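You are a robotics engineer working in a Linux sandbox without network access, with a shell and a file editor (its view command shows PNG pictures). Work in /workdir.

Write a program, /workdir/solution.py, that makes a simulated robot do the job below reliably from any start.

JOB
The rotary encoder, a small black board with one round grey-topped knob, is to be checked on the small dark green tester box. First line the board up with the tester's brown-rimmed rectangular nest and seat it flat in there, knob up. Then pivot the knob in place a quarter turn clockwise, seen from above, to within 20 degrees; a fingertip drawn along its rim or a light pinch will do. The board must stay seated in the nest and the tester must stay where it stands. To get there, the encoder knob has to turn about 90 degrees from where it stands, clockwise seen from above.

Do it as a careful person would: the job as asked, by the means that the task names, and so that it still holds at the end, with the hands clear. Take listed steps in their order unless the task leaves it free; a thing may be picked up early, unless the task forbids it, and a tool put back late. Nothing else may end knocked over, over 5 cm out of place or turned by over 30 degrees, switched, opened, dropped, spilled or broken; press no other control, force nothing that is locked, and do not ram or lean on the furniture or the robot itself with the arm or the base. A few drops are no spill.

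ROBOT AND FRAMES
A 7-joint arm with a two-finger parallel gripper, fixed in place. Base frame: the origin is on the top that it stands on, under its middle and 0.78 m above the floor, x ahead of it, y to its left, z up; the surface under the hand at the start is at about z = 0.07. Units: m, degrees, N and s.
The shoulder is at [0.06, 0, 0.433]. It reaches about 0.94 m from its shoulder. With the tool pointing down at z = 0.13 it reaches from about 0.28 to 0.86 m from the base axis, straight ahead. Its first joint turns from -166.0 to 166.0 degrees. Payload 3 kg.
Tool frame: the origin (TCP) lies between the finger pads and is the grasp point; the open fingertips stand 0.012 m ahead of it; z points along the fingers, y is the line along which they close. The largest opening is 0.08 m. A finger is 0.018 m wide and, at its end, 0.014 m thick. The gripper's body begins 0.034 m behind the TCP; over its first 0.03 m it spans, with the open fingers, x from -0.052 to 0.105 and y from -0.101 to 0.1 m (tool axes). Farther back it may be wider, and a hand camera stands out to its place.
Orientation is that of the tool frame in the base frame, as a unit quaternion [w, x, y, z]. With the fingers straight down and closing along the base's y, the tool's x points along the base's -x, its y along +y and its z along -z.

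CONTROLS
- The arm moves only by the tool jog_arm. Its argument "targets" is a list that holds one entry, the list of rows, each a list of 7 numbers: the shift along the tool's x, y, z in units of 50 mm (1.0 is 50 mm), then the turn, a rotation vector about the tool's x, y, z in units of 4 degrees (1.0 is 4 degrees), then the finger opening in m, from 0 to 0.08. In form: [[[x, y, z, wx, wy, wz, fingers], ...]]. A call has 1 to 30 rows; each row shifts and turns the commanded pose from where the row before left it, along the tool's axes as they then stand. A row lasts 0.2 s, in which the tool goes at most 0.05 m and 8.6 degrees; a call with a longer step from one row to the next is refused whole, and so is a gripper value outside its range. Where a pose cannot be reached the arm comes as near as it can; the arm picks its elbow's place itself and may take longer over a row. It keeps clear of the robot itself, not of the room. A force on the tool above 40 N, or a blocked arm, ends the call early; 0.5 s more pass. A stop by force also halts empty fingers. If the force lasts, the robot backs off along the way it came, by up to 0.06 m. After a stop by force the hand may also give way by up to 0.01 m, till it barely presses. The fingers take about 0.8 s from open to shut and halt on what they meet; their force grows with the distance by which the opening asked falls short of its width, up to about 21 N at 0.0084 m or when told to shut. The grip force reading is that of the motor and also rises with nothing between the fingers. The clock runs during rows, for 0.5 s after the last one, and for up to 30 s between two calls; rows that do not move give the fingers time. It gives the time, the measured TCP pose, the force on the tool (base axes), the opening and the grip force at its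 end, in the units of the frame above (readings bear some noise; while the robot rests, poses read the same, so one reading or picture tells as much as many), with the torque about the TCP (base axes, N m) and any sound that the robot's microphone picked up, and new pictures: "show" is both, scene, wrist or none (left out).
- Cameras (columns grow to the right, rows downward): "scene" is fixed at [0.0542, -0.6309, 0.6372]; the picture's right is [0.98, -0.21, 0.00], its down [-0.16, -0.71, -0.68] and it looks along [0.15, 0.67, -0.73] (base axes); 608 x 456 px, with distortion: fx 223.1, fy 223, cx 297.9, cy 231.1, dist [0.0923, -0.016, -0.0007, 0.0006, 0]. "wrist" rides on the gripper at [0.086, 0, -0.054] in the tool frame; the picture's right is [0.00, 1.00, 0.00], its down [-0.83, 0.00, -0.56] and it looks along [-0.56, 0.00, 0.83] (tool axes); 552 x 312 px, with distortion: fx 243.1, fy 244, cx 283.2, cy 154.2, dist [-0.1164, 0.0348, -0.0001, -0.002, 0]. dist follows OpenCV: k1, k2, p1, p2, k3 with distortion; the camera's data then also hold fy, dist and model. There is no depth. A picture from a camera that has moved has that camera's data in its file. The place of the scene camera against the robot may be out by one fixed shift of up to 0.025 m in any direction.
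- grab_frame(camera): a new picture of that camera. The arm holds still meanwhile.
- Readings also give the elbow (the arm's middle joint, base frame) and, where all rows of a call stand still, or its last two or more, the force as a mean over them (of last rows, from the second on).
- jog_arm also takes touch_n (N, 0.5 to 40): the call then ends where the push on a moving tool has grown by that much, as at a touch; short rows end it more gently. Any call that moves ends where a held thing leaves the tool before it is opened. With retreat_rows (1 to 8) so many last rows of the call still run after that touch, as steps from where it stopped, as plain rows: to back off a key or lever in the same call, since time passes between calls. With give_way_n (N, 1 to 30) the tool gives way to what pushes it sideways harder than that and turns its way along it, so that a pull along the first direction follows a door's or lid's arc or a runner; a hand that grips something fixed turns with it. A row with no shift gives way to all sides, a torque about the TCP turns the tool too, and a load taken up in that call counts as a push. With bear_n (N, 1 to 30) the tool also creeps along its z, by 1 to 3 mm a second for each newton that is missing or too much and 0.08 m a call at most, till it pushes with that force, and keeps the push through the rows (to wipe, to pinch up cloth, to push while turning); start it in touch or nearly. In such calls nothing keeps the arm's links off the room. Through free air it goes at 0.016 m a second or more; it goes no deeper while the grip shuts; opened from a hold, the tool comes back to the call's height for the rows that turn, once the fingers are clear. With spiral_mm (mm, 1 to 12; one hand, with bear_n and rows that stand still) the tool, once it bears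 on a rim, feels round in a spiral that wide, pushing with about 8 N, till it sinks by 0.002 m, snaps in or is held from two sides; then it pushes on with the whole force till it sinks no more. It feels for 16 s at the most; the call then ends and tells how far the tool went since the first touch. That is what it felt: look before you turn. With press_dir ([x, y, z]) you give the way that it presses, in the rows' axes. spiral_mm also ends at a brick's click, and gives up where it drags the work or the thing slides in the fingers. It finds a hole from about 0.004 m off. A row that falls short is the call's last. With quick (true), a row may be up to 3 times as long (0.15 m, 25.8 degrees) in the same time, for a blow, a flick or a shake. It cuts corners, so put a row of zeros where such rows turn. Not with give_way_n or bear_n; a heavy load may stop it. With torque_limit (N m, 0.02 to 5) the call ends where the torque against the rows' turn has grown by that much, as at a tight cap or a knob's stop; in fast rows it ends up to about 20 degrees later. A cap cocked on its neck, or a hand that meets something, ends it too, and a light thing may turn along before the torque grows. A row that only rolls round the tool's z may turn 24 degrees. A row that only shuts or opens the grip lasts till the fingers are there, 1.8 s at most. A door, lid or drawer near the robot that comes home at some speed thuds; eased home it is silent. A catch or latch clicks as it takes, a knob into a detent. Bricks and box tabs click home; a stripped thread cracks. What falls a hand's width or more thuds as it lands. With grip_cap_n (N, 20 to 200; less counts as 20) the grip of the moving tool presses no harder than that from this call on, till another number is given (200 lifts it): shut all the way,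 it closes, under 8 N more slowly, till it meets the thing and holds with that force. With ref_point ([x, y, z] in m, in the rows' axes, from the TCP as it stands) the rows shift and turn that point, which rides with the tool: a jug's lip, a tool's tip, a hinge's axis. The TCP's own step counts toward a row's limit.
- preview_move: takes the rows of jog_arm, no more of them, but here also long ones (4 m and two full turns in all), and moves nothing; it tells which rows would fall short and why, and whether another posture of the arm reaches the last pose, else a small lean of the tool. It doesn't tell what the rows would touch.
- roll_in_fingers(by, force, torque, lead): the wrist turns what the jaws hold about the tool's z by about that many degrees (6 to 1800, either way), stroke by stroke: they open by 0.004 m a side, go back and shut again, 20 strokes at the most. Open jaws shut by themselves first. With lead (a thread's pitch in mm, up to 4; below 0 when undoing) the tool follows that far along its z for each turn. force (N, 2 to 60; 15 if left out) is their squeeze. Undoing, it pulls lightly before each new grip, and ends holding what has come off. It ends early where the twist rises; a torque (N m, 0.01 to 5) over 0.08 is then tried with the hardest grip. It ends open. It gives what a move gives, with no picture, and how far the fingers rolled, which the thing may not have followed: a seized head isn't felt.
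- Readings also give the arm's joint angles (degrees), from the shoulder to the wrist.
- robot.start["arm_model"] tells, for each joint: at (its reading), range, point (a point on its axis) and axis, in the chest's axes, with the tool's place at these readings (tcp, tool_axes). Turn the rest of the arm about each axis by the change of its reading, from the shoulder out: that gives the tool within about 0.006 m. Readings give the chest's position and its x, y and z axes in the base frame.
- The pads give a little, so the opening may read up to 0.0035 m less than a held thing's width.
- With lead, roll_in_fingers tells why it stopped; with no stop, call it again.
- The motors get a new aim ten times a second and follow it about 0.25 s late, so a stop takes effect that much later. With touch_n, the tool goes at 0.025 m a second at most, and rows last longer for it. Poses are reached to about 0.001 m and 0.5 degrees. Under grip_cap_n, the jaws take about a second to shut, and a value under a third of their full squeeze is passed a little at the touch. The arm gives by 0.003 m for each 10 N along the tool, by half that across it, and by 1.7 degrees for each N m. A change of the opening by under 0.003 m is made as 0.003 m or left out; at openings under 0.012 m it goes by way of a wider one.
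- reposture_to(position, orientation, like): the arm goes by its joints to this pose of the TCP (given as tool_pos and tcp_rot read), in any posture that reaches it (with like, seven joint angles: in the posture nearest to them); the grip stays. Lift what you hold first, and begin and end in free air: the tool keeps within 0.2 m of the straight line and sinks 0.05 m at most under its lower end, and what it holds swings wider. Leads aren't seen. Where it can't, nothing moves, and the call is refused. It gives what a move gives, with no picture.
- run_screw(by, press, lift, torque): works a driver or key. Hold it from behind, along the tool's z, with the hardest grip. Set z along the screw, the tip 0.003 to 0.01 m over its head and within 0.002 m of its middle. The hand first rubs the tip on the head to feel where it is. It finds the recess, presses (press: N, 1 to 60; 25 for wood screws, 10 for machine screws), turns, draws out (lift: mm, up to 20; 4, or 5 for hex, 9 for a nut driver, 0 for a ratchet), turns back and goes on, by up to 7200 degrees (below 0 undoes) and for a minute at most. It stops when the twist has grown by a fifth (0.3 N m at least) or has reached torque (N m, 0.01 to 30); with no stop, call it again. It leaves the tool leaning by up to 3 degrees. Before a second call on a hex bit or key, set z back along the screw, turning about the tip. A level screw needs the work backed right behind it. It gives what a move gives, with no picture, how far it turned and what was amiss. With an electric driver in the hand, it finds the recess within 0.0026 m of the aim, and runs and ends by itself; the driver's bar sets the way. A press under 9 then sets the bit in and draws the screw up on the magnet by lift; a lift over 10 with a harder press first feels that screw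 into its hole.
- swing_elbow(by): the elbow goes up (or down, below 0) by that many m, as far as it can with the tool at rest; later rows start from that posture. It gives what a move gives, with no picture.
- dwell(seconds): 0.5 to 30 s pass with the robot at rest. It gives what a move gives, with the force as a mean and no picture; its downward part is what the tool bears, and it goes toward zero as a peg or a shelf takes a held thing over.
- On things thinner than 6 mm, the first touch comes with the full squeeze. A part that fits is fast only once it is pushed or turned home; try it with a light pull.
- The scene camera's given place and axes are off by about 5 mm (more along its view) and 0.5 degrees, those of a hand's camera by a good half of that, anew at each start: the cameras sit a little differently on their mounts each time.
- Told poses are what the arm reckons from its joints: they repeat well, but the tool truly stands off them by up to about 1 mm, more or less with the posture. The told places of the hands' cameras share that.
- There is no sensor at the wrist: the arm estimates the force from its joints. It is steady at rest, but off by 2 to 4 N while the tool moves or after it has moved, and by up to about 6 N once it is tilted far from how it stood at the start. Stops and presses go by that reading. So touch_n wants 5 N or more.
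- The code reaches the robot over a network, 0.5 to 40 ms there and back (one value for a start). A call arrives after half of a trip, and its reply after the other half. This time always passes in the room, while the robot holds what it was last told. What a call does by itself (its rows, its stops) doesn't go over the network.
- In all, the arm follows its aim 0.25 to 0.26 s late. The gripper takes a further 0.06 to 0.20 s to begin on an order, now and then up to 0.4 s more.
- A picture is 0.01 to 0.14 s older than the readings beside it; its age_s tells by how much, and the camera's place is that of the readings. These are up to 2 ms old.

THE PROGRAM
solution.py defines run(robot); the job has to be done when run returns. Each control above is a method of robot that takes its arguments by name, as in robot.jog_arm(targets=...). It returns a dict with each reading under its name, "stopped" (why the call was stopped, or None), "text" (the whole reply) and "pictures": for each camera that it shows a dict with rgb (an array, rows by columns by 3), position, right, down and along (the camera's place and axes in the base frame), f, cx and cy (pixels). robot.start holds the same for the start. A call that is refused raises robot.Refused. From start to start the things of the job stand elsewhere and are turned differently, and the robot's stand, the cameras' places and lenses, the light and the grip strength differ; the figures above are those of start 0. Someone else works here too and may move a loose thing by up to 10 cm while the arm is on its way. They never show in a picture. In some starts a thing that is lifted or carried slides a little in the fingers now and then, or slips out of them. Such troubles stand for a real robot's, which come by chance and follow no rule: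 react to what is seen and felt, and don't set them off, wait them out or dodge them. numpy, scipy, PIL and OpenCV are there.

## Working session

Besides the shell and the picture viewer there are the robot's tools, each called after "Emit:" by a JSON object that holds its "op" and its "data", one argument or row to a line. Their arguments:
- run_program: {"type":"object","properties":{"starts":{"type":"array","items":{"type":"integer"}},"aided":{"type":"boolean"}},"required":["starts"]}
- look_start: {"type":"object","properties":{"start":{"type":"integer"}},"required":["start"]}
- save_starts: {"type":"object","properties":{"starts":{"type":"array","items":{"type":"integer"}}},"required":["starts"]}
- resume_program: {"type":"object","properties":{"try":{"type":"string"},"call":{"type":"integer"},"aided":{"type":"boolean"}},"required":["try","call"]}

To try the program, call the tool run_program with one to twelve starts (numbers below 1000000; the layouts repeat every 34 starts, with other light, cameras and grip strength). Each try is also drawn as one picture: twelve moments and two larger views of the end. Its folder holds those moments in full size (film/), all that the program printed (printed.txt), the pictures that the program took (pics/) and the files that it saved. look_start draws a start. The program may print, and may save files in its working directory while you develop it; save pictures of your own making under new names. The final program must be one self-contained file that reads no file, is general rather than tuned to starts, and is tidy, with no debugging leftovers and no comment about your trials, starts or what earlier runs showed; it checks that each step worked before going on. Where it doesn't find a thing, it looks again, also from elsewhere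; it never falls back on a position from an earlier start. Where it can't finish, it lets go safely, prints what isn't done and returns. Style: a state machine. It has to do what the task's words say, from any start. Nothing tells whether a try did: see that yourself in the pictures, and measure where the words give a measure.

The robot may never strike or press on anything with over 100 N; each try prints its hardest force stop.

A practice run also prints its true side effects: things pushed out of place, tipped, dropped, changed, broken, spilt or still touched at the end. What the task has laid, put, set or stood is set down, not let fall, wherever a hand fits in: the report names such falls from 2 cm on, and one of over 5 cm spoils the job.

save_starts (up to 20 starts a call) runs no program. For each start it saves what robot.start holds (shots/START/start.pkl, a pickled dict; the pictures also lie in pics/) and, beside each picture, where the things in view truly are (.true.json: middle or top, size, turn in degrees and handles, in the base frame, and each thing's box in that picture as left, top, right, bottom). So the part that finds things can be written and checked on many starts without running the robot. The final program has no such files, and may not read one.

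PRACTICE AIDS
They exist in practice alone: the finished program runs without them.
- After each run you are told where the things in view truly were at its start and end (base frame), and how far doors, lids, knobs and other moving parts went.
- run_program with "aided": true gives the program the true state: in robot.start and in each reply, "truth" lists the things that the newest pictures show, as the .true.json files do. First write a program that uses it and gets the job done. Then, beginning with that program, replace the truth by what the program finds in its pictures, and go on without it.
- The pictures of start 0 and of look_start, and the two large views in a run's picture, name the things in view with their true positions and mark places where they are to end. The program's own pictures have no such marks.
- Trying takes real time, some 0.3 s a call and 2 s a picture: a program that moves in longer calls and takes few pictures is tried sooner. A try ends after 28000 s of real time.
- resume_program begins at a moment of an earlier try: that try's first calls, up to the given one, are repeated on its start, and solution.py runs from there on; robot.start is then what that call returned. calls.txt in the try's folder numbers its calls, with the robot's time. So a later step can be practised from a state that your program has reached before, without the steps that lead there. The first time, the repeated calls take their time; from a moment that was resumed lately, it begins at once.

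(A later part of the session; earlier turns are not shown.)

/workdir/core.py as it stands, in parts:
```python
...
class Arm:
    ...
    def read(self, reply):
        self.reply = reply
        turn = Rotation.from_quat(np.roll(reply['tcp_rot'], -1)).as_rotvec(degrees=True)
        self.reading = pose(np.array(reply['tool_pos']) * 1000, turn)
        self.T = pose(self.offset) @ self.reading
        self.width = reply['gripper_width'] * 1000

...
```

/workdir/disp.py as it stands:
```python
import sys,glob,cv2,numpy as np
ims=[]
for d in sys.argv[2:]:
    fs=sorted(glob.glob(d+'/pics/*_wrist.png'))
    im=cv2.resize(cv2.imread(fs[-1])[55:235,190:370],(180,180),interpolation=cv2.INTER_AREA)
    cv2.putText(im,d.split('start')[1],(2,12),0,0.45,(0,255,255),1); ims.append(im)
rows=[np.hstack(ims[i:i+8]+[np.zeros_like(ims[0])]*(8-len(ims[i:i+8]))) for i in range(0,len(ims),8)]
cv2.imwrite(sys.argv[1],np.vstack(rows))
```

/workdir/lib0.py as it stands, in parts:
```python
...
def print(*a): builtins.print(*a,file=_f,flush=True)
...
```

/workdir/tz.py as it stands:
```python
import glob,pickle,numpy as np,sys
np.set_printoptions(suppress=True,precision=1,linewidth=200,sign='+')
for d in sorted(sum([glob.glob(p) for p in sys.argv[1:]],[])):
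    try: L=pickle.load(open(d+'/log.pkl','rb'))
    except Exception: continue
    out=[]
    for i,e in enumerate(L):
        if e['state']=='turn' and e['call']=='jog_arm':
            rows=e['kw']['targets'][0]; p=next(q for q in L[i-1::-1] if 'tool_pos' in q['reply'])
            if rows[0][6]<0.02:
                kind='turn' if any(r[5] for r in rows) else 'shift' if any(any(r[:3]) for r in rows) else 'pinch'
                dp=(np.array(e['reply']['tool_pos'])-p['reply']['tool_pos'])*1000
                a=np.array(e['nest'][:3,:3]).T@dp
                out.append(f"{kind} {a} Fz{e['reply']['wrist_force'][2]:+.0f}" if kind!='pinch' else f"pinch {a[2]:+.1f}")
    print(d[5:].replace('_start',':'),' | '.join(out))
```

Emit:
{"op": "run_program", "data": {
  "starts": [20,22,27,52,63,66,67,9,11,13,62,69],
  "aided": true
}}

```text
start 20: the program ran to its end; ended at 98 s after 69 calls; force stops 0; side effects: none; picture: runs/028_start20/film.png
truly, at the start (base frame, m): rotary encoder middle [0.201, -0.455, 0.077], turned -113.0 degrees; encoder nest top [0.327, -0.547, 0.09], turned -45.0 degrees; encoder knob middle [0.198, -0.454, 0.093], turned to 0.0 degrees (shut 0.0, open 360.0)
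truly, at the end (base frame, m): rotary encoder middle [0.327, -0.547, 0.097], turned -45.0 degrees; encoder nest top [0.327, -0.547, 0.09], turned -45.0 degrees; encoder knob middle [0.325, -0.549, 0.113], turned to 86.2 degrees (shut 0.0, open 360.0); encoder tester switch middle [0.355, -0.59, 0.094], turned to 12.0 degrees (shut -12.0, open 12.0); encoder tester middle [0.342, -0.563, 0.083], turned -45.0 degrees; probe lead middle [0.543, -0.483, 0.077]; probe lead middle [0.612, -0.456, 0.08]; meter dial middle [0.629, -0.36, 0.11], turned to -60.0 degrees (shut -60.0, open 60.0); multimeter middle [0.634, -0.356, 0.093], turned -45.0 degrees; test probe middle [0.707, -0.544, 0.077], turned -45.0 degrees; reflow hot plate middle [0.54, -0.231, 0.104], turned -45.0 degrees; test probe middle [0.743, -0.509, 0.077], turned -45.0 degrees
truly, parts that move: encoder knob turns from 0 (shut) to 360 (open) degrees: 0 at the start, 0 to 86.2 on the way, 86.2 at the end; encoder tester switch turns from -12 (shut) to 12 (open) degrees: 12 at the start, 12 to 12 on the way, 12 at the end; hot plate switch turns from -12 (shut) to 12 (open) degrees: -12 at the start, -12 to -12 on the way, -12 at the end; meter dial turns from -60 (shut) to 60 (open) degrees: -60 at the start, -60 to -60 on the way, -60 at the end; tare button slides from 0 (shut) to 2 (open) mm: -0 at the start, -0 to -0 on the way, -0 at the end
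The board is seated and the knob is turned by 88 degrees clockwise.
grasp carry line_up lower inspect centre inspect turn inspect finish

start 22: the program ran to its end; ended at 85 s after 50 calls; force stops 0; side effects: none; picture: runs/028_start22/film.png
truly, at the start (base frame, m): rotary encoder middle [0.22, -0.49, 0.077], turned 60.0 degrees; encoder nest top [0.362, -0.475, 0.09], turned -45.0 degrees; encoder knob middle [0.222, -0.492, 0.093], turned to 0.0 degrees (shut 0.0, open 360.0); tare button middle [0.259, -0.218, 0.089], slid to -0.0 (shut 0.0, open 0.002); parts scale middle [0.268, -0.169, 0.08], turned -45.0 degrees; encoder tester middle [0.378, -0.491, 0.083], turned -45.0 degrees; encoder tester switch middle [0.39, -0.518, 0.094], turned to 12.0 degrees (shut -12.0, open 12.0)
truly, at the end (base frame, m): rotary encoder middle [0.362, -0.475, 0.097], turned -44.0 degrees; encoder nest top [0.362, -0.475, 0.09], turned -45.0 degrees; encoder knob middle [0.36, -0.477, 0.113], turned to 90.4 degrees (shut 0.0, open 360.0); encoder tester switch middle [0.39, -0.518, 0.094], turned to 12.0 degrees (shut -12.0, open 12.0); encoder tester middle [0.378, -0.491, 0.083], turned -45.0 degrees; probe lead middle [0.579, -0.519, 0.077]; hot plate switch middle [0.491, -0.291, 0.097], turned to -12.0 degrees (shut -12.0, open 12.0); probe lead middle [0.647, -0.491, 0.08]; meter dial middle [0.665, -0.396, 0.11], turned to -60.0 degrees (shut -60.0, open 60.0); reflow hot plate middle [0.575, -0.266, 0.104], turned -45.0 degrees; multimeter middle [0.669, -0.391, 0.093], turned -45.0 degrees; test probe middle [0.743, -0.58, 0.077], turned -45.0 degrees; test probe middle [0.778, -0.544, 0.077], turned -45.0 degrees
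truly, parts that move: encoder knob turns from 0 (shut) to 360 (open) degrees: 0 at the start, -0.2 to 90.4 on the way, 90.4 at the end; tare button slides from 0 (shut) to 2 (open) mm: -0 at the start, -0 to -0 on the way, -0 at the end; encoder tester switch turns from -12 (shut) to 12 (open) degrees: 12 at the start, 12 to 12 on the way, 12 at the end; hot plate switch turns from -12 (shut) to 12 (open) degrees: -12 at the start, -12 to -12 on the way, -12 at the end; meter dial turns from -60 (shut) to 60 (open) degrees: -60 at the start, -60 to -60 on the way, -60 at the end; grey fan switch turns from -12 (shut) to 12 (open) degrees: -12 at the start, -12 to -12 on the way, -12 at the end
The board is seated and the knob is turned by 90 degrees clockwise.
grasp carry line_up lower inspect turn inspect finish

start 27: the program ran to its end; ended at 140 s after 97 calls; force stops 0; side effects: none; picture: runs/028_start27/film.png
truly, at the start (base frame, m): rotary encoder middle [0.131, -0.523, 0.077], turned 164.0 degrees; encoder nest top [0.369, -0.481, 0.09], turned -45.0 degrees; encoder knob middle [0.132, -0.52, 0.093], turned to 0.0 degrees (shut 0.0, open 360.0); hot plate switch middle [0.491, -0.291, 0.097], turned to -12.0 degrees (shut -12.0, open 12.0); encoder tester middle [0.384, -0.497, 0.083], turned -45.0 degrees; encoder tester switch middle [0.397, -0.524, 0.094], turned to 12.0 degrees (shut -12.0, open 12.0); reflow hot plate middle [0.575, -0.266, 0.104], turned -45.0 degrees; parts scale middle [0.274, -0.175, 0.08], turned -45.0 degrees; small prototyping board middle [0.655, -0.075, 0.423], turned -37.0 degrees; relay module middle [0.704, -0.131, 0.365], turned -48.0 degrees; display module middle [0.613, -0.042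, 0.293], turned -46.0 degrees; motion sensor board middle [0.702, -0.135, 0.297], turned -39.0 degrees; blank boards drawer middle [0.65, -0.043, 0.435], slid to -0.0 (shut 0.0, open 0.115); positioning drawer middle [0.65, -0.043, 0.37], slid to 0.0 (shut 0.0, open 0.115); relay module middle [0.741, -0.168, 0.365], turned -51.0 degrees; motion sensor board middle [0.737, -0.17, 0.297], turned -37.0 degrees
truly, at the end (base frame, m): rotary encoder middle [0.369, -0.481, 0.097], turned -44.0 degrees; encoder nest top [0.369, -0.481, 0.09], turned -45.0 degrees; encoder knob middle [0.367, -0.484, 0.113], turned to 89.7 degrees (shut 0.0, open 360.0); encoder tester switch middle [0.397, -0.524, 0.094], turned to 12.0 degrees (shut -12.0, open 12.0); encoder tester middle [0.384, -0.497, 0.083], turned -45.0 degrees; probe lead middle [0.579, -0.519, 0.077]; hot plate switch middle [0.491, -0.291, 0.097], turned to -12.0 degrees (shut -12.0, open 12.0); probe lead middle [0.647, -0.491, 0.08]; meter dial middle [0.665, -0.396, 0.11], turned to -60.0 degrees (shut -60.0, open 60.0); reflow hot plate middle [0.575, -0.266, 0.104], turned -45.0 degrees; multimeter middle [0.669, -0.391, 0.093], turned -45.0 degrees; parts scale middle [0.274, -0.175, 0.08], turned -45.0 degrees; test probe middle [0.743, -0.58, 0.077], turned -45.0 degrees; test probe middle [0.778, -0.544, 0.077], turned -45.0 degrees
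truly, parts that move: encoder knob turns from 0 (shut) to 360 (open) degrees: 0 at the start, -2.3 to 89.7 on the way, 89.7 at the end; hot plate switch turns from -12 (shut) to 12 (open) degrees: -12 at the start, -12 to -12 on the way, -12 at the end; encoder tester switch turns from -12 (shut) to 12 (open) degrees: 12 at the start, 12 to 12 on the way, 12 at the end; blank boards drawer slides from 0 (shut) to 115 (open) mm: -0 at the start, -0 to -0 on the way, -0 at the end; positioning drawer slides from 0 (shut) to 115 (open) mm: 0 at the start, 0 to 0 on the way, 0 at the end; displays drawer slides from 0 (shut) to 115 (open) mm: 0 at the start, 0 to 0 on the way, 0 at the end; spares drawer slides from 0 (shut) to 115 (open) mm: 0 at the start, 0 to 0 on the way, 0 at the end; relays drawer slides from 0 (shut) to 115 (open) mm: 0 at the start, 0 to 0 on the way, 0 at the end
The board is seated and the knob is turned by 92 degrees clockwise.
grasp carry line_up find_again grasp carry line_up find_again grasp carry line_up lower inspect centre inspect turn inspect finish

start 52: the program ran to its end; ended at 108 s after 70 calls; force stops 0; side effects: none; picture: runs/028_start52/film.png
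truly, at the start (base frame, m): rotary encoder middle [0.046, -0.475, 0.077], turned -132.0 degrees; encoder nest top [0.316, -0.499, 0.09], turned -45.0 degrees; encoder knob middle [0.044, -0.472, 0.093], turned to 0.0 degrees (shut 0.0, open 360.0)
truly, at the end (base frame, m): rotary encoder middle [0.316, -0.499, 0.097], turned -44.0 degrees; encoder nest top [0.316, -0.499, 0.09], turned -45.0 degrees; encoder knob middle [0.313, -0.501, 0.113], turned to 87.5 degrees (shut 0.0, open 360.0); encoder tester switch middle [0.343, -0.542, 0.094], turned to 12.0 degrees (shut -12.0, open 12.0); encoder tester middle [0.331, -0.515, 0.083], turned -45.0 degrees; hot plate switch middle [0.456, -0.326, 0.097], turned to -12.0 degrees (shut -12.0, open 12.0); probe lead middle [0.543, -0.554, 0.077]; tare button middle [0.212, -0.242, 0.089], slid to -0.0 (shut 0.0, open 0.002); probe lead middle [0.612, -0.527, 0.08]; reflow hot plate middle [0.54, -0.302, 0.104], turned -45.0 degrees; meter dial middle [0.629, -0.431, 0.11], turned to -60.0 degrees (shut -60.0, open 60.0); multimeter middle [0.634, -0.427, 0.093], turned -45.0 degrees; parts scale middle [0.221, -0.193, 0.08], turned -45.0 degrees; test probe middle [0.707, -0.615, 0.077], turned -45.0 degrees
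truly, parts that move: encoder knob turns from 0 (shut) to 360 (open) degrees: 0 at the start, -0.4 to 87.5 on the way, 87.5 at the end; encoder tester switch turns from -12 (shut) to 12 (open) degrees: 12 at the start, 12 to 12 on the way, 12 at the end; hot plate switch turns from -12 (shut) to 12 (open) degrees: -12 at the start, -12 to -12 on the way, -12 at the end; tare button slides from 0 (shut) to 2 (open) mm: -0 at the start, -0 to -0 on the way, -0 at the end; meter dial turns from -60 (shut) to 60 (open) degrees: -60 at the start, -60 to -60 on the way, -60 at the end; grey fan switch turns from -12 (shut) to 12 (open) degrees: -12 at the start, -12 to -12 on the way, -12 at the end
The board is seated and the knob is turned by 91 degrees clockwise.
grasp find_again grasp carry line_up lower line_up lower inspect centre inspect turn inspect finish

start 63: the program ran to its end; ended at 92 s after 66 calls; force stops 0; side effects: none; picture: runs/028_start63/film.png
truly, at the start (base frame, m): rotary encoder middle [0.166, -0.459, 0.077], turned -114.0 degrees; encoder nest top [0.329, -0.513, 0.09], turned -45.0 degrees; encoder knob middle [0.164, -0.457, 0.093], turned to 0.0 degrees (shut 0.0, open 360.0); encoder tester middle [0.345, -0.528, 0.083], turned -45.0 degrees; encoder tester switch middle [0.357, -0.555, 0.094], turned to 12.0 degrees (shut -12.0, open 12.0); hot plate switch middle [0.456, -0.326, 0.097], turned to -12.0 degrees (shut -12.0, open 12.0); tare button middle [0.226, -0.255, 0.089], slid to -0.0 (shut 0.0, open 0.002); parts scale middle [0.235, -0.206, 0.08], turned -45.0 degrees; reflow hot plate middle [0.54, -0.302, 0.104], turned -45.0 degrees; probe lead middle [0.543, -0.554, 0.077]; capacitor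 middle [0.523, -0.042, 0.437], turned -45.0 degrees; meter dial middle [0.629, -0.431, 0.11], turned to -60.0 degrees (shut -60.0, open 60.0)
truly, at the end (base frame, m): rotary encoder middle [0.329, -0.512, 0.097], turned -46.0 degrees; encoder nest top [0.329, -0.513, 0.09], turned -45.0 degrees; encoder knob middle [0.327, -0.514, 0.113], turned to 87.1 degrees (shut 0.0, open 360.0); encoder tester switch middle [0.357, -0.555, 0.094], turned to 12.0 degrees (shut -12.0, open 12.0); encoder tester middle [0.345, -0.528, 0.083], turned -45.0 degrees; probe lead middle [0.543, -0.554, 0.077]; hot plate switch middle [0.456, -0.326, 0.097], turned to -12.0 degrees (shut -12.0, open 12.0); probe lead middle [0.612, -0.527, 0.08]; tare button middle [0.226, -0.255, 0.089], slid to -0.0 (shut 0.0, open 0.002); meter dial middle [0.629, -0.431, 0.11], turned to -60.0 degrees (shut -60.0, open 60.0); reflow hot plate middle [0.54, -0.302, 0.104], turned -45.0 degrees; multimeter middle [0.634, -0.427, 0.093], turned -45.0 degrees; parts scale middle [0.235, -0.206, 0.08], turned -45.0 degrees; test probe middle [0.707, -0.615, 0.077], turned -45.0 degrees; test probe middle [0.743, -0.58, 0.077], turned -45.0 degrees
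truly, parts that move: encoder knob turns from 0 (shut) to 360 (open) degrees: 0 at the start, 0 to 87.1 on the way, 87.1 at the end; encoder tester switch turns from -12 (shut) to 12 (open) degrees: 12 at the start, 12 to 12 on the way, 12 at the end; hot plate switch turns from -12 (shut) to 12 (open) degrees: -12 at the start, -12 to -12 on the way, -12 at the end; tare button slides from 0 (shut) to 2 (open) mm: -0 at the start, -0 to -0 on the way, -0 at the end; meter dial turns from -60 (shut) to 60 (open) degrees: -60 at the start, -60 to -60 on the way, -60 at the end; grey fan switch turns from -12 (shut) to 12 (open) degrees: -12 at the start, -12 to -12 on the way, -12 at the end
The board is seated and the knob is turned by 89 degrees clockwise.
grasp find_again grasp carry line_up lower inspect turn inspect finish

start 66: the program ran to its end; ended at 109 s after 68 calls; force stops 0; side effects: none; picture: runs/028_start66/film.png
truly, at the start (base frame, m): rotary encoder middle [0.284, -0.665, 0.077], turned 93.0 degrees; encoder nest top [0.35, -0.595, 0.09], turned -45.0 degrees; encoder knob middle [0.287, -0.665, 0.093], turned to 0.0 degrees (shut 0.0, open 360.0); tare button middle [0.246, -0.338, 0.089], slid to -0.0 (shut 0.0, open 0.002); parts scale middle [0.255, -0.289, 0.08], turned -45.0 degrees; hot plate switch middle [0.456, -0.326, 0.097], turned to -12.0 degrees (shut -12.0, open 12.0); reflow hot plate middle [0.54, -0.302, 0.104], turned -45.0 degrees; encoder tester middle [0.365, -0.611, 0.083], turned -45.0 degrees; controller board middle [0.527, -0.017, 0.297], turned -52.0 degrees; pasted circuit board middle [0.407, -0.074, 0.072], turned -45.0 degrees; pasted circuit board middle [0.467, -0.113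, 0.072], turned -45.0 degrees; encoder tester switch middle [0.377, -0.638, 0.094], turned to 12.0 degrees (shut -12.0, open 12.0); controller board middle [0.49, 0.013, 0.297], turned -49.0 degrees; grey fan rotor middle [0.571, -0.114, 0.17], turned to -0.0 degrees (shut 0.0, open 360.0); displays drawer middle [0.614, -0.079, 0.304], slid to 0.0 (shut 0.0, open 0.115); controllers drawer middle [0.524, 0.011, 0.304], slid to 0.0 (shut 0.0, open 0.115)
truly, at the end (base frame, m): rotary encoder middle [0.349, -0.595, 0.097], turned -44.0 degrees; encoder nest top [0.35, -0.595, 0.09], turned -45.0 degrees; encoder knob middle [0.347, -0.597, 0.113], turned to 90.8 degrees (shut 0.0, open 360.0); encoder tester switch middle [0.377, -0.638, 0.094], turned to 12.0 degrees (shut -12.0, open 12.0); encoder tester middle [0.365, -0.611, 0.083], turned -45.0 degrees; probe lead middle [0.543, -0.554, 0.077]; probe lead middle [0.612, -0.527, 0.08]; tare button middle [0.246, -0.338, 0.089], slid to -0.0 (shut 0.0, open 0.002); meter dial middle [0.629, -0.431, 0.11], turned to -60.0 degrees (shut -60.0, open 60.0); multimeter middle [0.634, -0.427, 0.093], turned -45.0 degrees; parts scale middle [0.255, -0.289, 0.08], turned -45.0 degrees; test probe middle [0.707, -0.615, 0.077], turned -45.0 degrees; reflow hot plate middle [0.54, -0.302, 0.104], turned -45.0 degrees; test probe middle [0.743, -0.58, 0.077], turned -45.0 degrees; power resistor middle [0.758, -0.529, 0.077], turned -45.0 degrees
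truly, parts that move: encoder knob turns from 0 (shut) to 360 (open) degrees: 0 at the start, -1.6 to 90.8 on the way, 90.8 at the end; tare button slides from 0 (shut) to 2 (open) mm: -0 at the start, -0 to -0 on the way, -0 at the end; hot plate switch turns from -12 (shut) to 12 (open) degrees: -12 at the start, -12 to -12 on the way, -12 at the end; encoder tester switch turns from -12 (shut) to 12 (open) degrees: 12 at the start, 12 to 12 on the way, 12 at the end; grey fan rotor turns from 0 (shut) to 360 (open) degrees: -0 at the start, -0 to -0 on the way, -0 at the end; displays drawer slides from 0 (shut) to 115 (open) mm: 0 at the start, 0 to 0 on the way, 0 at the end; controllers drawer slides from 0 (shut) to 115 (open) mm: 0 at the start, 0 to 0 on the way, 0 at the end; grey fan switch turns from -12 (shut) to 12 (open) degrees: -12 at the start, -12 to -12 on the way, -12 at the end
The board is seated and the knob is turned by 90 degrees clockwise.
grasp find_again grasp carry line_up lower inspect turn inspect finish

start 67: the program ran to its end; ended at 79 s after 53 calls; force stops 0; side effects: none; picture: runs/028_start67/film.png
truly, at the start (base frame, m): rotary encoder middle [0.07, -0.408, 0.077], turned -15.0 degrees; encoder nest top [0.339, -0.452, 0.09], turned -45.0 degrees; encoder knob middle [0.069, -0.411, 0.093], turned to 0.0 degrees (shut 0.0, open 360.0); tare button middle [0.236, -0.194, 0.089], slid to -0.0 (shut 0.0, open 0.002); encoder tester middle [0.354, -0.467, 0.083], turned -45.0 degrees; parts scale middle [0.245, -0.146, 0.08], turned -45.0 degrees; encoder tester switch middle [0.367, -0.494, 0.094], turned to 12.0 degrees (shut -12.0, open 12.0); hot plate switch middle [0.456, -0.256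, 0.097], turned to -12.0 degrees (shut -12.0, open 12.0)
truly, at the end (base frame, m): rotary encoder middle [0.339, -0.451, 0.097], turned -45.0 degrees; encoder nest top [0.339, -0.452, 0.09], turned -45.0 degrees; encoder knob middle [0.337, -0.453, 0.113], turned to 90.9 degrees (shut 0.0, open 360.0); encoder tester switch middle [0.367, -0.494, 0.094], turned to 12.0 degrees (shut -12.0, open 12.0); encoder tester middle [0.354, -0.467, 0.083], turned -45.0 degrees; probe lead middle [0.543, -0.483, 0.077]; hot plate switch middle [0.456, -0.256, 0.097], turned to -12.0 degrees (shut -12.0, open 12.0); probe lead middle [0.612, -0.456, 0.08]; meter dial middle [0.629, -0.36, 0.11], turned to -60.0 degrees (shut -60.0, open 60.0); reflow hot plate middle [0.54, -0.231, 0.104], turned -45.0 degrees; multimeter middle [0.634, -0.356, 0.093], turned -45.0 degrees; test probe middle [0.707, -0.544, 0.077], turned -45.0 degrees; test probe middle [0.743, -0.509, 0.077], turned -45.0 degrees; power resistor middle [0.758, -0.458, 0.077], turned -45.0 degrees
truly, parts that move: encoder knob turns from 0 (shut) to 360 (open) degrees: 0 at the start, 0 to 90.9 on the way, 90.9 at the end; tare button slides from 0 (shut) to 2 (open) mm: -0 at the start, -0 to -0 on the way, -0 at the end; encoder tester switch turns from -12 (shut) to 12 (open) degrees: 12 at the start, 12 to 12 on the way, 12 at the end; hot plate switch turns from -12 (shut) to 12 (open) degrees: -12 at the start, -12 to -12 on the way, -12 at the end; meter dial turns from -60 (shut) to 60 (open) degrees: -60 at the start, -60 to -60 on the way, -60 at the end; grey fan switch turns from -12 (shut) to 12 (open) degrees: -12 at the start, -12 to -12 on the way, -12 at the end
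The board is seated and the knob is turned by 93 degrees clockwise.
grasp carry line_up lower inspect turn inspect finish

start 9: the program ran to its end; ended at 102 s after 64 calls; force stops 0; side effects: none; picture: runs/028_start9/film.png
truly, at the start (base frame, m): rotary encoder middle [0.223, -0.611, 0.077], turned 27.0 degrees; encoder nest top [0.354, -0.538, 0.09], turned -45.0 degrees; encoder knob middle [0.224, -0.614, 0.093], turned to 0.0 degrees (shut 0.0, open 360.0)
truly, at the end (base frame, m): rotary encoder middle [0.354, -0.539, 0.097], turned -44.0 degrees; encoder nest top [0.354, -0.538, 0.09], turned -45.0 degrees; encoder knob middle [0.352, -0.541, 0.113], turned to 90.7 degrees (shut 0.0, open 360.0); encoder tester switch middle [0.382, -0.581, 0.094], turned to 12.0 degrees (shut -12.0, open 12.0); encoder tester middle [0.37, -0.554, 0.083], turned -45.0 degrees; probe lead middle [0.543, -0.554, 0.077]; probe lead middle [0.612, -0.527, 0.08]; meter dial middle [0.629, -0.431, 0.11], turned to -60.0 degrees (shut -60.0, open 60.0); tare button middle [0.251, -0.281, 0.089], slid to -0.0 (shut 0.0, open 0.002); multimeter middle [0.634, -0.427, 0.093], turned -45.0 degrees; reflow hot plate middle [0.54, -0.302, 0.104], turned -45.0 degrees; parts scale middle [0.26, -0.232, 0.08], turned -45.0 degrees; test probe middle [0.707, -0.615, 0.077], turned -45.0 degrees; test probe middle [0.743, -0.58, 0.077], turned -45.0 degrees; power resistor middle [0.758, -0.529, 0.077], turned -45.0 degrees
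truly, parts that move: encoder knob turns from 0 (shut) to 360 (open) degrees: 0 at the start, 0 to 90.7 on the way, 90.7 at the end; encoder tester switch turns from -12 (shut) to 12 (open) degrees: 12 at the start, 12 to 12 on the way, 12 at the end; tare button slides from 0 (shut) to 2 (open) mm: -0 at the start, -0 to -0 on the way, -0 at the end; hot plate switch turns from -12 (shut) to 12 (open) degrees: -12 at the start, -12 to -12 on the way, -12 at the end; meter dial turns from -60 (shut) to 60 (open) degrees: -60 at the start, -60 to -60 on the way, -60 at the end
The board is seated and the knob is turned by 90 degrees clockwise.
grasp find_again grasp carry line_up lower inspect turn inspect finish

start 11: the program ran to its end; ended at 100 s after 65 calls; force stops 0; side effects: none; picture: runs/028_start11/film.png
truly, at the start (base frame, m): rotary encoder middle [0.105, -0.642, 0.077], turned 39.0 degrees; encoder nest top [0.323, -0.693, 0.09], turned -45.0 degrees; encoder knob middle [0.107, -0.644, 0.093], turned to 0.0 degrees (shut 0.0, open 360.0); hot plate switch middle [0.456, -0.397, 0.097], turned to -12.0 degrees (shut -12.0, open 12.0); parts scale middle [0.229, -0.387, 0.08], turned -45.0 degrees; tare button middle [0.219, -0.435, 0.089], slid to -0.0 (shut 0.0, open 0.002); reflow hot plate middle [0.54, -0.372, 0.104], turned -45.0 degrees; display module middle [0.616, -0.186, 0.293], turned -42.0 degrees; controller board middle [0.527, -0.088, 0.297], turned -52.0 degrees; controller board middle [0.491, -0.058, 0.297], turned -49.0 degrees; grey fan rotor middle [0.571, -0.185, 0.17], turned to -0.0 degrees (shut 0.0, open 360.0); positioning drawer middle [0.614, -0.149, 0.37], slid to 0.0 (shut 0.0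, open 0.115); displays drawer middle [0.614, -0.149, 0.304], slid to 0.0 (shut 0.0, open 0.115); relay module middle [0.669, -0.237, 0.365], turned -48.0 degrees; controllers drawer middle [0.524, -0.06, 0.304], slid to 0.0 (shut 0.0, open 0.115); pasted circuit board middle [0.467, -0.184, 0.072], turned -45.0 degrees
truly, at the end (base frame, m): rotary encoder middle [0.323, -0.693, 0.097], turned -43.0 degrees; encoder nest top [0.323, -0.693, 0.09], turned -45.0 degrees; encoder knob middle [0.32, -0.696, 0.113], turned to 91.4 degrees (shut 0.0, open 360.0); encoder tester switch middle [0.351, -0.736, 0.094], turned to 12.0 degrees (shut -12.0, open 12.0); encoder tester middle [0.338, -0.708, 0.083], turned -45.0 degrees; probe lead middle [0.543, -0.625, 0.077]; tare button middle [0.219, -0.435, 0.089], slid to -0.0 (shut 0.0, open 0.002); probe lead middle [0.612, -0.597, 0.08]; hot plate switch middle [0.456, -0.397, 0.097], turned to -12.0 degrees (shut -12.0, open 12.0); parts scale middle [0.229, -0.387, 0.08], turned -45.0 degrees; meter dial middle [0.63, -0.502, 0.11], turned to -60.0 degrees (shut -60.0, open 60.0); multimeter middle [0.634, -0.498, 0.093], turned -45.0 degrees; test probe middle [0.707, -0.686, 0.077], turned -45.0 degrees; reflow hot plate middle [0.54, -0.372, 0.104], turned -45.0 degrees; test probe middle [0.743, -0.65, 0.077], turned -45.0 degrees
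truly, parts that move: encoder knob turns from 0 (shut) to 360 (open) degrees: 0 at the start, 0 to 91.5 on the way, 91.4 at the end; hot plate switch turns from -12 (shut) to 12 (open) degrees: -12 at the start, -12 to -12 on the way, -12 at the end; tare button slides from 0 (shut) to 2 (open) mm: -0 at the start, -0 to -0 on the way, -0 at the end; grey fan rotor turns from 0 (shut) to 360 (open) degrees: -0 at the start, -0 to -0 on the way, -0 at the end; positioning drawer slides from 0 (shut) to 115 (open) mm: 0 at the start, 0 to 0 on the way, 0 at the end; displays drawer slides from 0 (shut) to 115 (open) mm: 0 at the start, 0 to 0 on the way, 0 at the end; controllers drawer slides from 0 (shut) to 115 (open) mm: 0 at the start, 0 to 0 on the way, 0 at the end; relays drawer slides from 0 (shut) to 115 (open) mm: 0 at the start, 0 to 0 on the way, 0 at the end
The board is seated and the knob is turned by 93 degrees clockwise.
grasp find_again grasp carry line_up lower inspect turn inspect finish

start 13: the program ran to its end; ended at 84 s after 61 calls; force stops 0; side effects: none; picture: runs/028_start13/film.png
truly, at the start (base frame, m): rotary encoder middle [0.285, -0.573, 0.077], turned -67.0 degrees; encoder nest top [0.352, -0.593, 0.09], turned -45.0 degrees; encoder knob middle [0.282, -0.574, 0.093], turned to 0.0 degrees (shut 0.0, open 360.0); tare button middle [0.248, -0.336, 0.089], slid to -0.0 (shut 0.0, open 0.002); parts scale middle [0.258, -0.287, 0.08], turned -45.0 degrees; hot plate switch middle [0.456, -0.326, 0.097], turned to -12.0 degrees (shut -12.0, open 12.0); reflow hot plate middle [0.54, -0.302, 0.104], turned -45.0 degrees; display module middle [0.578, -0.077, 0.293], turned -46.0 degrees; encoder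 tester middle [0.367, -0.609, 0.083], turned -45.0 degrees; controller board middle [0.527, -0.017, 0.297], turned -52.0 degrees; encoder tester switch middle [0.38, -0.636, 0.094], turned to 12.0 degrees (shut -12.0, open 12.0); grey fan rotor middle [0.571, -0.114, 0.17], turned to -0.0 degrees (shut 0.0, open 360.0); blank boards drawer middle [0.614, -0.079, 0.435], slid to -0.0 (shut 0.0, open 0.115); displays drawer middle [0.614, -0.079, 0.304], slid to 0.0 (shut 0.0, open 0.115); relay module middle [0.706, -0.203, 0.365], turned -51.0 degrees; meter dial middle [0.629, -0.431, 0.11], turned to -60.0 degrees (shut -60.0, open 60.0)
truly, at the end (base frame, m): rotary encoder middle [0.352, -0.593, 0.097], turned -45.0 degrees; encoder nest top [0.352, -0.593, 0.09], turned -45.0 degrees; encoder knob middle [0.35, -0.595, 0.113], turned to 93.2 degrees (shut 0.0, open 360.0); encoder tester switch middle [0.38, -0.636, 0.094], turned to 12.0 degrees (shut -12.0, open 12.0); encoder tester middle [0.367, -0.609, 0.083], turned -45.0 degrees; probe lead middle [0.543, -0.554, 0.077]; probe lead middle [0.612, -0.527, 0.08]; hot plate switch middle [0.456, -0.326, 0.097], turned to -12.0 degrees (shut -12.0, open 12.0); tare button middle [0.248, -0.336, 0.089], slid to -0.0 (shut 0.0, open 0.002); meter dial middle [0.629, -0.431, 0.11], turned to -60.0 degrees (shut -60.0, open 60.0); multimeter middle [0.634, -0.427, 0.093], turned -45.0 degrees; parts scale middle [0.258, -0.287, 0.08], turned -45.0 degrees; test probe middle [0.707, -0.615, 0.077], turned -45.0 degrees; reflow hot plate middle [0.54, -0.302, 0.104], turned -45.0 degrees; test probe middle [0.743, -0.58, 0.077], turned -45.0 degrees; power resistor middle [0.758, -0.529, 0.077], turned -45.0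 degrees
truly, parts that move: encoder knob turns from 0 (shut) to 360 (open) degrees: 0 at the start, -0.2 to 93.2 on the way, 93.2 at the end; tare button slides from 0 (shut) to 2 (open) mm: -0 at the start, -0 to -0 on the way, -0 at the end; hot plate switch turns from -12 (shut) to 12 (open) degrees: -12 at the start, -12 to -12 on the way, -12 at the end; encoder tester switch turns from -12 (shut) to 12 (open) degrees: 12 at the start, 12 to 12 on the way, 12 at the end; grey fan rotor turns from 0 (shut) to 360 (open) degrees: -0 at the start, -0 to -0 on the way, -0 at the end; blank boards drawer slides from 0 (shut) to 115 (open) mm: -0 at the start, -0 to -0 on the way, -0 at the end; displays drawer slides from 0 (shut) to 115 (open) mm: 0 at the start, 0 to 0 on the way, 0 at the end; meter dial turns from -60 (shut) to 60 (open) degrees: -60 at the start, -60 to -60 on the way, -60 at the end
The board is seated and the knob is turned by 93 degrees clockwise.
grasp find_again grasp carry line_up lower inspect turn inspect finish

start 62: the program ran to its end; ended at 93 s after 60 calls; force stops 0; side effects: none; picture: runs/028_start62/film.png
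truly, at the start (base frame, m): rotary encoder middle [0.313, -0.639, 0.077], turned -154.0 degrees; encoder nest top [0.349, -0.532, 0.09], turned -45.0 degrees; encoder knob middle [0.311, -0.636, 0.093], turned to 0.0 degrees (shut 0.0, open 360.0); tare button middle [0.245, -0.275, 0.089], slid to -0.0 (shut 0.0, open 0.002); parts scale middle [0.255, -0.226, 0.08], turned -45.0 degrees; hot plate switch middle [0.456, -0.326, 0.097], turned to -12.0 degrees (shut -12.0, open 12.0); controller board middle [0.49, 0.013, 0.297], turned -49.0 degrees; small prototyping board middle [0.583, -0.073, 0.423], turned -41.0 degrees; reflow hot plate middle [0.54, -0.302, 0.104], turned -45.0 degrees; grey fan rotor middle [0.571, -0.114, 0.17], turned to -0.0 degrees (shut 0.0, open 360.0); controllers drawer middle [0.524, 0.011, 0.304], slid to 0.0 (shut 0.0, open 0.115); pasted circuit board middle [0.407, -0.074, 0.072], turned -45.0 degrees; small prototyping board middle [0.619, -0.11, 0.423], turned -37.0 degrees; pasted circuit board middle [0.467, -0.113, 0.072], turned -45.0 degrees; positioning drawer middle [0.614, -0.079, 0.37], slid to 0.0 (shut 0.0, open 0.115); displays drawer middle [0.614, -0.079, 0.304], slid to 0.0 (shut 0.0, open 0.115)
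truly, at the end (base frame, m): rotary encoder middle [0.349, -0.532, 0.097], turned -46.0 degrees; encoder nest top [0.349, -0.532, 0.09], turned -45.0 degrees; encoder knob middle [0.347, -0.534, 0.113], turned to 86.6 degrees (shut 0.0, open 360.0); encoder tester switch middle [0.377, -0.575, 0.094], turned to 12.0 degrees (shut -12.0, open 12.0); encoder tester middle [0.364, -0.548, 0.083], turned -45.0 degrees; probe lead middle [0.543, -0.554, 0.077]; probe lead middle [0.612, -0.527, 0.08]; meter dial middle [0.629, -0.431, 0.11], turned to -60.0 degrees (shut -60.0, open 60.0); tare button middle [0.245, -0.275, 0.089], slid to -0.0 (shut 0.0, open 0.002); reflow hot plate middle [0.54, -0.302, 0.104], turned -45.0 degrees; multimeter middle [0.634, -0.427, 0.093], turned -45.0 degrees; parts scale middle [0.255, -0.226, 0.08], turned -45.0 degrees; test probe middle [0.707, -0.615, 0.077], turned -45.0 degrees; test probe middle [0.743, -0.58, 0.077], turned -45.0 degrees; power resistor middle [0.758, -0.529, 0.077], turned -45.0 degrees
truly, parts that move: encoder knob turns from 0 (shut) to 360 (open) degrees: 0 at the start, -0.9 to 86.6 on the way, 86.6 at the end; tare button slides from 0 (shut) to 2 (open) mm: -0 at the start, -0 to -0 on the way, -0 at the end; hot plate switch turns from -12 (shut) to 12 (open) degrees: -12 at the start, -12 to -12 on the way, -12 at the end; grey fan rotor turns from 0 (shut) to 360 (open) degrees: -0 at the start, -0 to -0 on the way, -0 at the end; controllers drawer slides from 0 (shut) to 115 (open) mm: 0 at the start, 0 to 0 on the way, 0 at the end; positioning drawer slides from 0 (shut) to 115 (open) mm: 0 at the start, 0 to 0 on the way, 0 at the end; displays drawer slides from 0 (shut) to 115 (open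) mm: 0 at the start, 0 to 0 on the way, 0 at the end; capacitors drawer slides from 0 (shut) to 115 (open) mm: 0 at the start, 0 to 0 on the way, 0 at the end
The board is seated and the knob is turned by 87 degrees clockwise.
grasp find_again grasp carry line_up lower inspect turn inspect finish

start 69: the program ran to its end; ended at 81 s after 56 calls; force stops 0; side effects: none; picture: runs/028_start69/film.png
truly, at the start (base frame, m): rotary encoder middle [0.232, -0.49, 0.077], turned -11.0 degrees; encoder nest top [0.345, -0.529, 0.09], turned -45.0 degrees; encoder knob middle [0.231, -0.493, 0.093], turned to 0.0 degrees (shut 0.0, open 360.0); tare button middle [0.242, -0.271, 0.089], slid to -0.0 (shut 0.0, open 0.002); parts scale middle [0.251, -0.223, 0.08], turned -45.0 degrees; hot plate switch middle [0.456, -0.326, 0.097], turned to -12.0 degrees (shut -12.0, open 12.0); encoder tester middle [0.361, -0.544, 0.083], turned -45.0 degrees; encoder tester switch middle [0.373, -0.572, 0.094], turned to 12.0 degrees (shut -12.0, open 12.0); reflow hot plate middle [0.54, -0.302, 0.104], turned -45.0 degrees; positioning module middle [0.576, -0.081, 0.36], turned -44.0 degrees; positioning module middle [0.611, -0.117, 0.36], turned -44.0 degrees; pasted circuit board middle [0.407, -0.074, 0.072], turned -45.0 degrees; pasted circuit board middle [0.467, -0.113, 0.072], turned -45.0 degrees; small prototyping board middle [0.583, -0.073, 0.423], turned -41.0 degrees; display module middle [0.616, -0.115, 0.293], turned -42.0 degrees; probe lead middle [0.543, -0.554, 0.077]
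truly, at the end (base frame, m): rotary encoder middle [0.345, -0.53, 0.097], turned -44.0 degrees; encoder nest top [0.345, -0.529, 0.09], turned -45.0 degrees; encoder knob middle [0.342, -0.532, 0.113], turned to 92.3 degrees (shut 0.0, open 360.0); encoder tester switch middle [0.373, -0.572, 0.094], turned to 12.0 degrees (shut -12.0, open 12.0); encoder tester middle [0.361, -0.544, 0.083], turned -45.0 degrees; probe lead middle [0.543, -0.554, 0.077]; probe lead middle [0.612, -0.527, 0.08]; meter dial middle [0.629, -0.431, 0.11], turned to -60.0 degrees (shut -60.0, open 60.0); tare button middle [0.242, -0.271, 0.089], slid to -0.0 (shut 0.0, open 0.002); reflow hot plate middle [0.54, -0.302, 0.104], turned -45.0 degrees; multimeter middle [0.634, -0.427, 0.093], turned -45.0 degrees; parts scale middle [0.251, -0.223, 0.08], turned -45.0 degrees; test probe middle [0.707, -0.615, 0.077], turned -45.0 degrees; test probe middle [0.743, -0.58, 0.077], turned -45.0 degrees; power resistor middle [0.758, -0.529, 0.077], turned -45.0 degrees
truly, parts that move: encoder knob turns from 0 (shut) to 360 (open) degrees: 0 at the start, -6.9 to 92.3 on the way, 92.3 at the end; tare button slides from 0 (shut) to 2 (open) mm: -0 at the start, -0 to -0 on the way, -0 at the end; hot plate switch turns from -12 (shut) to 12 (open) degrees: -12 at the start, -12 to -12 on the way, -12 at the end; encoder tester switch turns from -12 (shut) to 12 (open) degrees: 12 at the start, 12 to 12 on the way, 12 at the end; meter dial turns from -60 (shut) to 60 (open) degrees: -60 at the start, -60 to -60 on the way, -60 at the end; grey fan switch turns from -12 (shut) to 12 (open) degrees: -12 at the start, -12 to -12 on the way, -12 at the end
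The board is seated and the knob is turned by 91 degrees clockwise.
grasp carry line_up lower inspect turn inspect finish
```

```bash
cd /workdir && OMP_NUM_THREADS=1 python lo.py 'runs/028_start*'; python tz.py 'runs/028_start*'; grep -c "dashes True" runs/028_start*/dbg.txt | grep -v ":0"; python disp.py d28.png runs/028_start*; awk '/STATE line_up/{p=1} /STATE inspect/{p=0} p' runs/028_start52/dbg.txt | grep -v "fit\|pointer" | cut -c1-170
```

```text
028_start11 li z15.0/m7.8/b7.9 | lo z8.0/m0.8/b0.6 | in y-0.7/-0.8 z7.0 | in y-0.7/0.0 | tu y-0.7/-0.1 | in y0.0/-0.1
028_start13 li z14.0/m7.2/b7.2 | lo z8.0/m1.0/b1.2 | in y0.0/0.7 z7.0 | tu y0.0/0.9 | in y0.0/0.6
028_start20 li z14.0/m7.4/b7.6 | lo z8.0/m0.8/b1.0 | in y0.7/1.6 z7.0 | in y0.0/0.8 | tu y0.0/0.8 | in y0.0/0.4
028_start22 li z14.0/m7.0/b7.4 | lo z8.0/m1.0/b1.3 | in y0.0/-0.8 z7.0 | tu y0.0/0.0 | in y0.0/0.3
028_start27 li z14.0/m7.0/b7.0 | lo z9.0/m1.4/b1.6 | in y1.4/1.8 z7.0 | in y0.0/0.6 | tu y0.0/0.4 | in y0.0/0.4
028_start52 li z14.0/m6.9/b6.9 | li z13.0/m6.3/b6.0 | lo z8.0/m1.2/b1.0 | in y0.7/1.6 z7.0 | in y-0.7/0.3 | tu y-0.7/0.3 | in y0.0/-0.0
028_start62 li z14.0/m7.2/b7.5 | lo z8.0/m0.7/b1.3 | in y0.0/1.2 z7.0 | tu y0.0/1.3 | in y0.0/0.2
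028_start63 li z14.0/m6.6/b6.3 | lo z8.0/m1.0/b1.3 | in y1.4/1.4 z7.0 | tu y1.4/1.5 | in y0.7/0.5
028_start66 li z15.0/m7.0/b7.2 | lo z9.0/m1.1/b1.1 | in y-0.7/-0.7 z7.0 | in y-0.7/0.2 | tu y-0.7/0.2 | in y-0.7/-0.1
028_start67 li z14.0/m7.1/b6.9 | lo z8.0/m1.0/b1.3 | in y0.7/1.1 z7.0 | tu y0.7/1.4 | in y0.7/0.9
028_start69 li z13.0/m5.9/b6.4 | lo z8.0/m1.3/b1.6 | in y1.4/1.4 z7.0 | tu y1.4/1.6 | in y-0.7/-0.5
028_start9 li z14.0/m7.0/b7.3 | lo z8.0/m1.1/b1.1 | in y-0.7/-1.0 z7.0 | tu y-0.7/-0.3 | in y-0.7/-0.5
028:11 pinch +0.2 | shift [+0. +0. +0.] Fz+2 | shift [+1.2 -0.1 +0.1] Fz+2 | shift [+0.1 +1.3 -0.1] Fz+2 | shift [-1.3 -0.1 -0. ] Fz+2 | shift [+1.3 -1.3 +0.2] Fz+2 | turn [-0.3 +0.5 +0.1] Fz+1
028:13 pinch -0.0 | shift [+0. +0. +0.] Fz+1 | shift [+0.9 -0.6 -0.1] Fz+1 | turn [+0.2 -0.8 +0.1] Fz-1
028:20 pinch +0.1 | turn [+0.4 -0.1 +0.1] Fz+0
028:22 pinch +0.0 | turn [+0.1 +0.3 +0.2] Fz+0
028:27 pinch -0.1 | turn [-0.4 +0.4 -0. ] Fz+0
028:52 pinch -0.0 | turn [-0.2 -0.1 +0.1] Fz-1
028:62 pinch -0.7 | shift [+0. +0. +0.] Fz-2 | shift [+0.2 -1.8 +0.3] Fz-1 | shift [-1.1 +0.5 +0.1] Fz-1 | shift [+0.9 +0.8 -0.2] Fz-1 | turn [+0.4 -0.4 -0.1] Fz-2
028:63 pinch -0.0 | shift [-0.4 -0.8 -0. ] Fz+0 | shift [+0.7 -0.4 +0. ] Fz+0 | turn [+0.1 +0.4 +0. ] Fz-1
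028:66 pinch -0.1 | shift [+0.8 +0.3 +0.1] Fz+2 | turn [-0.4 -0.2 -0.5] Fz+2
028:67 pinch -0.1 | shift [+0. +0. +0.] Fz+1 | shift [+0.5 -1.2 -0.1] Fz+1 | turn [+0.3 -0.3 +0. ] Fz+2
028:69 pinch +0.1 | shift [+0. +0. +0.] Fz-1 | shift [-0.7 -0.8 -0. ] Fz-1 | shift [+0.9 -0.4 +0. ] Fz-1 | turn [+0.1 -0.4 +0.1] Fz-0
028:9 pinch +0.1 | turn [+0.8 -0.1 -0.1] Fz+0
STATE line_up
  #38 pic wrist true enc [0.314, -0.5, 0.11] -45.0 1 knob [0.312, -0.503, 0.126] 0.0 nest [0.316, -0.499, 0.09] -45.0
      board in nest [-0.49 -1.69 12.8  -1.18  0.44  0.37]
  #39 jog_arm t 66.6 p [ 313.9 -501.3  124.8] F [-0.3, 0.9, 0.9] w 0.0138 38.1 j7 -87.9 el 0.6381  
  #40 pic wrist true enc [0.316, -0.499, 0.104] -45.0 1 knob [0.313, -0.501, 0.12] 0.0 nest [0.316, -0.499, 0.09] -45.0
      board in nest [-0.05  0.34  6.93  0.24 -0.24 -0.08]
STATE lower
  #41 jog_arm t 69.6 p [ 315.1 -502.1  121.6] F [0.2, 1.1, 2.2] w 0.0138 37.9 j7 -87.8 el 0.636 click, click stopped in row 4: the force on the tool changed by as much as
  #42 jog_arm t 70.6 p [ 314.1 -501.4  123.8] F [0.7, 0.8, -1.6] w 0.0138 38.2 j7 -87.9 el 0.638  
STATE line_up
  #43 pic wrist true enc [0.316, -0.499, 0.103] -45.0 1 knob [0.314, -0.502, 0.119] -0.2 nest [0.316, -0.499, 0.09] -45.0
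      board in nest [ 0.14  0.29  6.32 -0.01 -0.27  0.12]
STATE lower
  #44 jog_arm t 73.1 p [ 314.  -501.6  118.7] F [0.5, 0.5, -0.8] w 0.0138 38.3 j7 -87.7 el 0.6342  
  #45 pic wrist true enc [0.316, -0.5, 0.098] -45.0 1 knob [0.314, -0.502, 0.114] -0.2 nest [0.316, -0.499, 0.09] -45.0
      board in nest [ 0.36  0.44  1.18  0.26 -0.31 -0.6 ]
  #46 jog_arm t 75.4 p [ 313.9 -501.6  118.7] F [0.4, 0.6, -0.6] w 0.0447 0.1 j7 -87.7 el 0.6342  
```

View /workdir/d28.png

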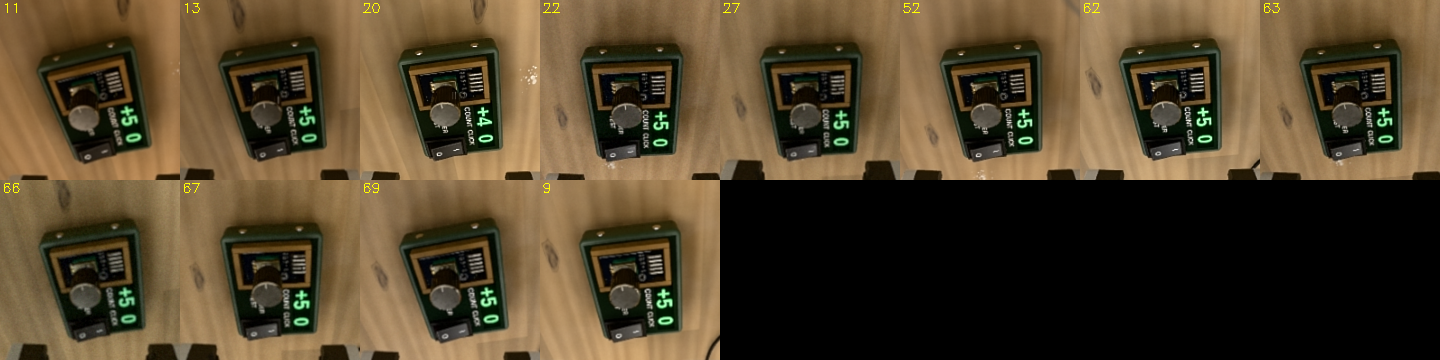

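```bash
cd /workdir && python - <<'EOF'
import glob,re
four={'017_start11','017_start13','018_start52','018_start62','019_start66','019_start67','021_start27','028_start20'}
out=[]
for d in sorted(glob.glob('runs/01[789]_start*')+glob.glob('runs/02[01258]_start*')):
    try: t=open(d+'/dbg.txt').read()
    except: continue
    if 'STATE turn' not in t: continue
    i=t.index('STATE turn')
    k=[float(x) for x in re.findall(r'knob \[[^\]]*\] (-?[\d.]+)',t[i:])]
    if k: out.append((round(k[-1]-k[0],1),k[0],k[-1],d[5:],'+4' if d[5:] in four else ''))
for o in sorted(out)[:16]+[o for o in sorted(out)[16:] if o[4]]: print(o)
print(sorted(o[2] for o in out if not o[4])[:8])
EOF
awk '/STATE turn/{p=1} p' runs/028_start20/dbg.txt | grep -v "fit\|pointer" | cut -c1-170
```

```text
(77.9, 7.6, 85.5, '019_start66', '+4')
(81.8, 3.9, 85.7, '017_start16', '')
(85.3, 3.4, 88.7, '018_start62', '+4')
(86.2, -0.0, 86.2, '028_start20', '+4')
(86.3, 0.7, 87.0, '020_start9', '')
(86.4, -0.4, 86.0, '020_start27', '')
(86.9, 2.2, 89.1, '022_start22', '')
(87.0, 0.1, 87.1, '028_start63', '')
(87.1, -0.5, 86.6, '028_start62', '')
(87.1, 1.1, 88.2, '021_start33', '')
(87.3, 2.4, 89.7, '017_start11', '+4')
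(87.4, 0.1, 87.5, '019_start67', '+4')
(87.6, -0.0, 87.6, '018_start52', '+4')
(87.6, 0.0, 87.6, '019_start80', '')
(87.9, -0.4, 87.5, '028_start52', '')
(88.3, -0.1, 88.2, '019_start68', '')
(92.6, -5.0, 87.6, '017_start13', '+4')
(97.4, -6.2, 91.2, '021_start27', '+4')
[85.7, 86.0, 86.6, 87.0, 87.1, 87.4, 87.5, 87.6]
STATE turn
  #58 jog_arm t 81.0 p [ 325.1 -550.   142.4] F [0.3, -0.3, 0.7] w 0.0454 0.1 j7 -83.4 el 0.6289  
  #59 jog_arm t 82.7 p [ 326.  -550.1  119.4] F [0.4, 0.0, 1.7] w 0.0454 0.0 j7 -80.9 el 0.615  
  #60 pic wrist true enc [0.327, -0.547, 0.097] -44.0 0 knob [0.325, -0.549, 0.113] -0.0 nest [0.327, -0.547, 0.09] -45.0
      board in nest [-0.11  0.82  0.24  0.17  0.12  0.17]
  #61 jog_arm t 83.9 p [ 324.8 -550.4  118.4] F [0.7, 0.5, 0.9] w 0.0454 0.1 j7 -81.0 el 0.6139  
  #62 jog_arm t 84.7 p [ 325.3 -548.9  118.2] F [0.4, 0.1, 0.4] w 0.0454 0.0 j7 -80.9 el 0.6149  
  #63 jog_arm t 86.4 p [ 324.7 -549.6  118.3] F [-0.4, 0.0, 0.4] w 0.0142 15.9 j7 -81.4 el 0.6142  
  #64 jog_arm t 92.2 p [ 324.9 -549.9  118.4] F [-0.3, -0.7, 0.5] w 0.0142 15.8 j7 -9.4 el 0.623  
  #65 jog_arm t 93.3 p [ 324.9 -549.9  118.3] F [-0.4, -0.5, 0.1] w 0.0454 0.1 j7 -9.4 el 0.623  
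STATE inspect
  #66 jog_arm t 94.5 p [ 324.4 -549.3  144.7] F [0.7, 0.3, -0.2] w 0.0454 0.2 j7 -9.6 el 0.6391  
  #67 jog_arm t 95.8 p [ 337.3 -560.2  160.2] F [-0.2, 0.4, 0.3] w 0.0454 0.1 j7 -7.5 el 0.6391  
  #68 pic wrist true enc [0.327, -0.547, 0.097] -45.0 0 knob [0.325, -0.549, 0.113] 86.2 nest [0.327, -0.547, 0.09] -45.0
      board in nest [ 0.48  0.44 -0.58  0.    0.67 -1.28]
    dashes False
STATE finish
  #69 jog_arm t 98.2 p [ 337.5 -560.3  259.3] F [1.1, -0.6, -1.4] w 0.0454 0.1 j7 -8.6 el 0.6831  
```

```bash
cd /workdir && cp -r src old/src_v8 && sed -n 60,68p runs/028_start20/calls.txt | cut -c1-150 && cat > solution.py <<'EOF'
import numpy as np
def run(robot):
    def show(tag):
        r=robot.grab_frame(camera='wrist'); t={x['name']:x for x in r['truth']}
        e,k=t['rotary encoder'],t['encoder knob']
        print(tag,np.round(np.array(r['pictures']['wrist']['position'])[2]*1000,2),e['centre'],e['yaw'],e['tilt'],k['now'])
    show('begin')
    for i in range(12):
        r=robot.jog_arm(targets=[[[0,0,0,0,0,91/24/4,0.012]]*2])
        show(f"{np.array(r['tool_pos'])*1000} {r.get('heard') or ''}")
EOF
```

```text
60 82.8 s grab_frame
61 83.9 s jog_arm
62 84.7 s jog_arm
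63 86.4 s jog_arm
64 92.2 s jog_arm
65 93.3 s jog_arm
66 94.5 s jog_arm
67 95.8 s jog_arm
68 95.8 s grab_frame
```

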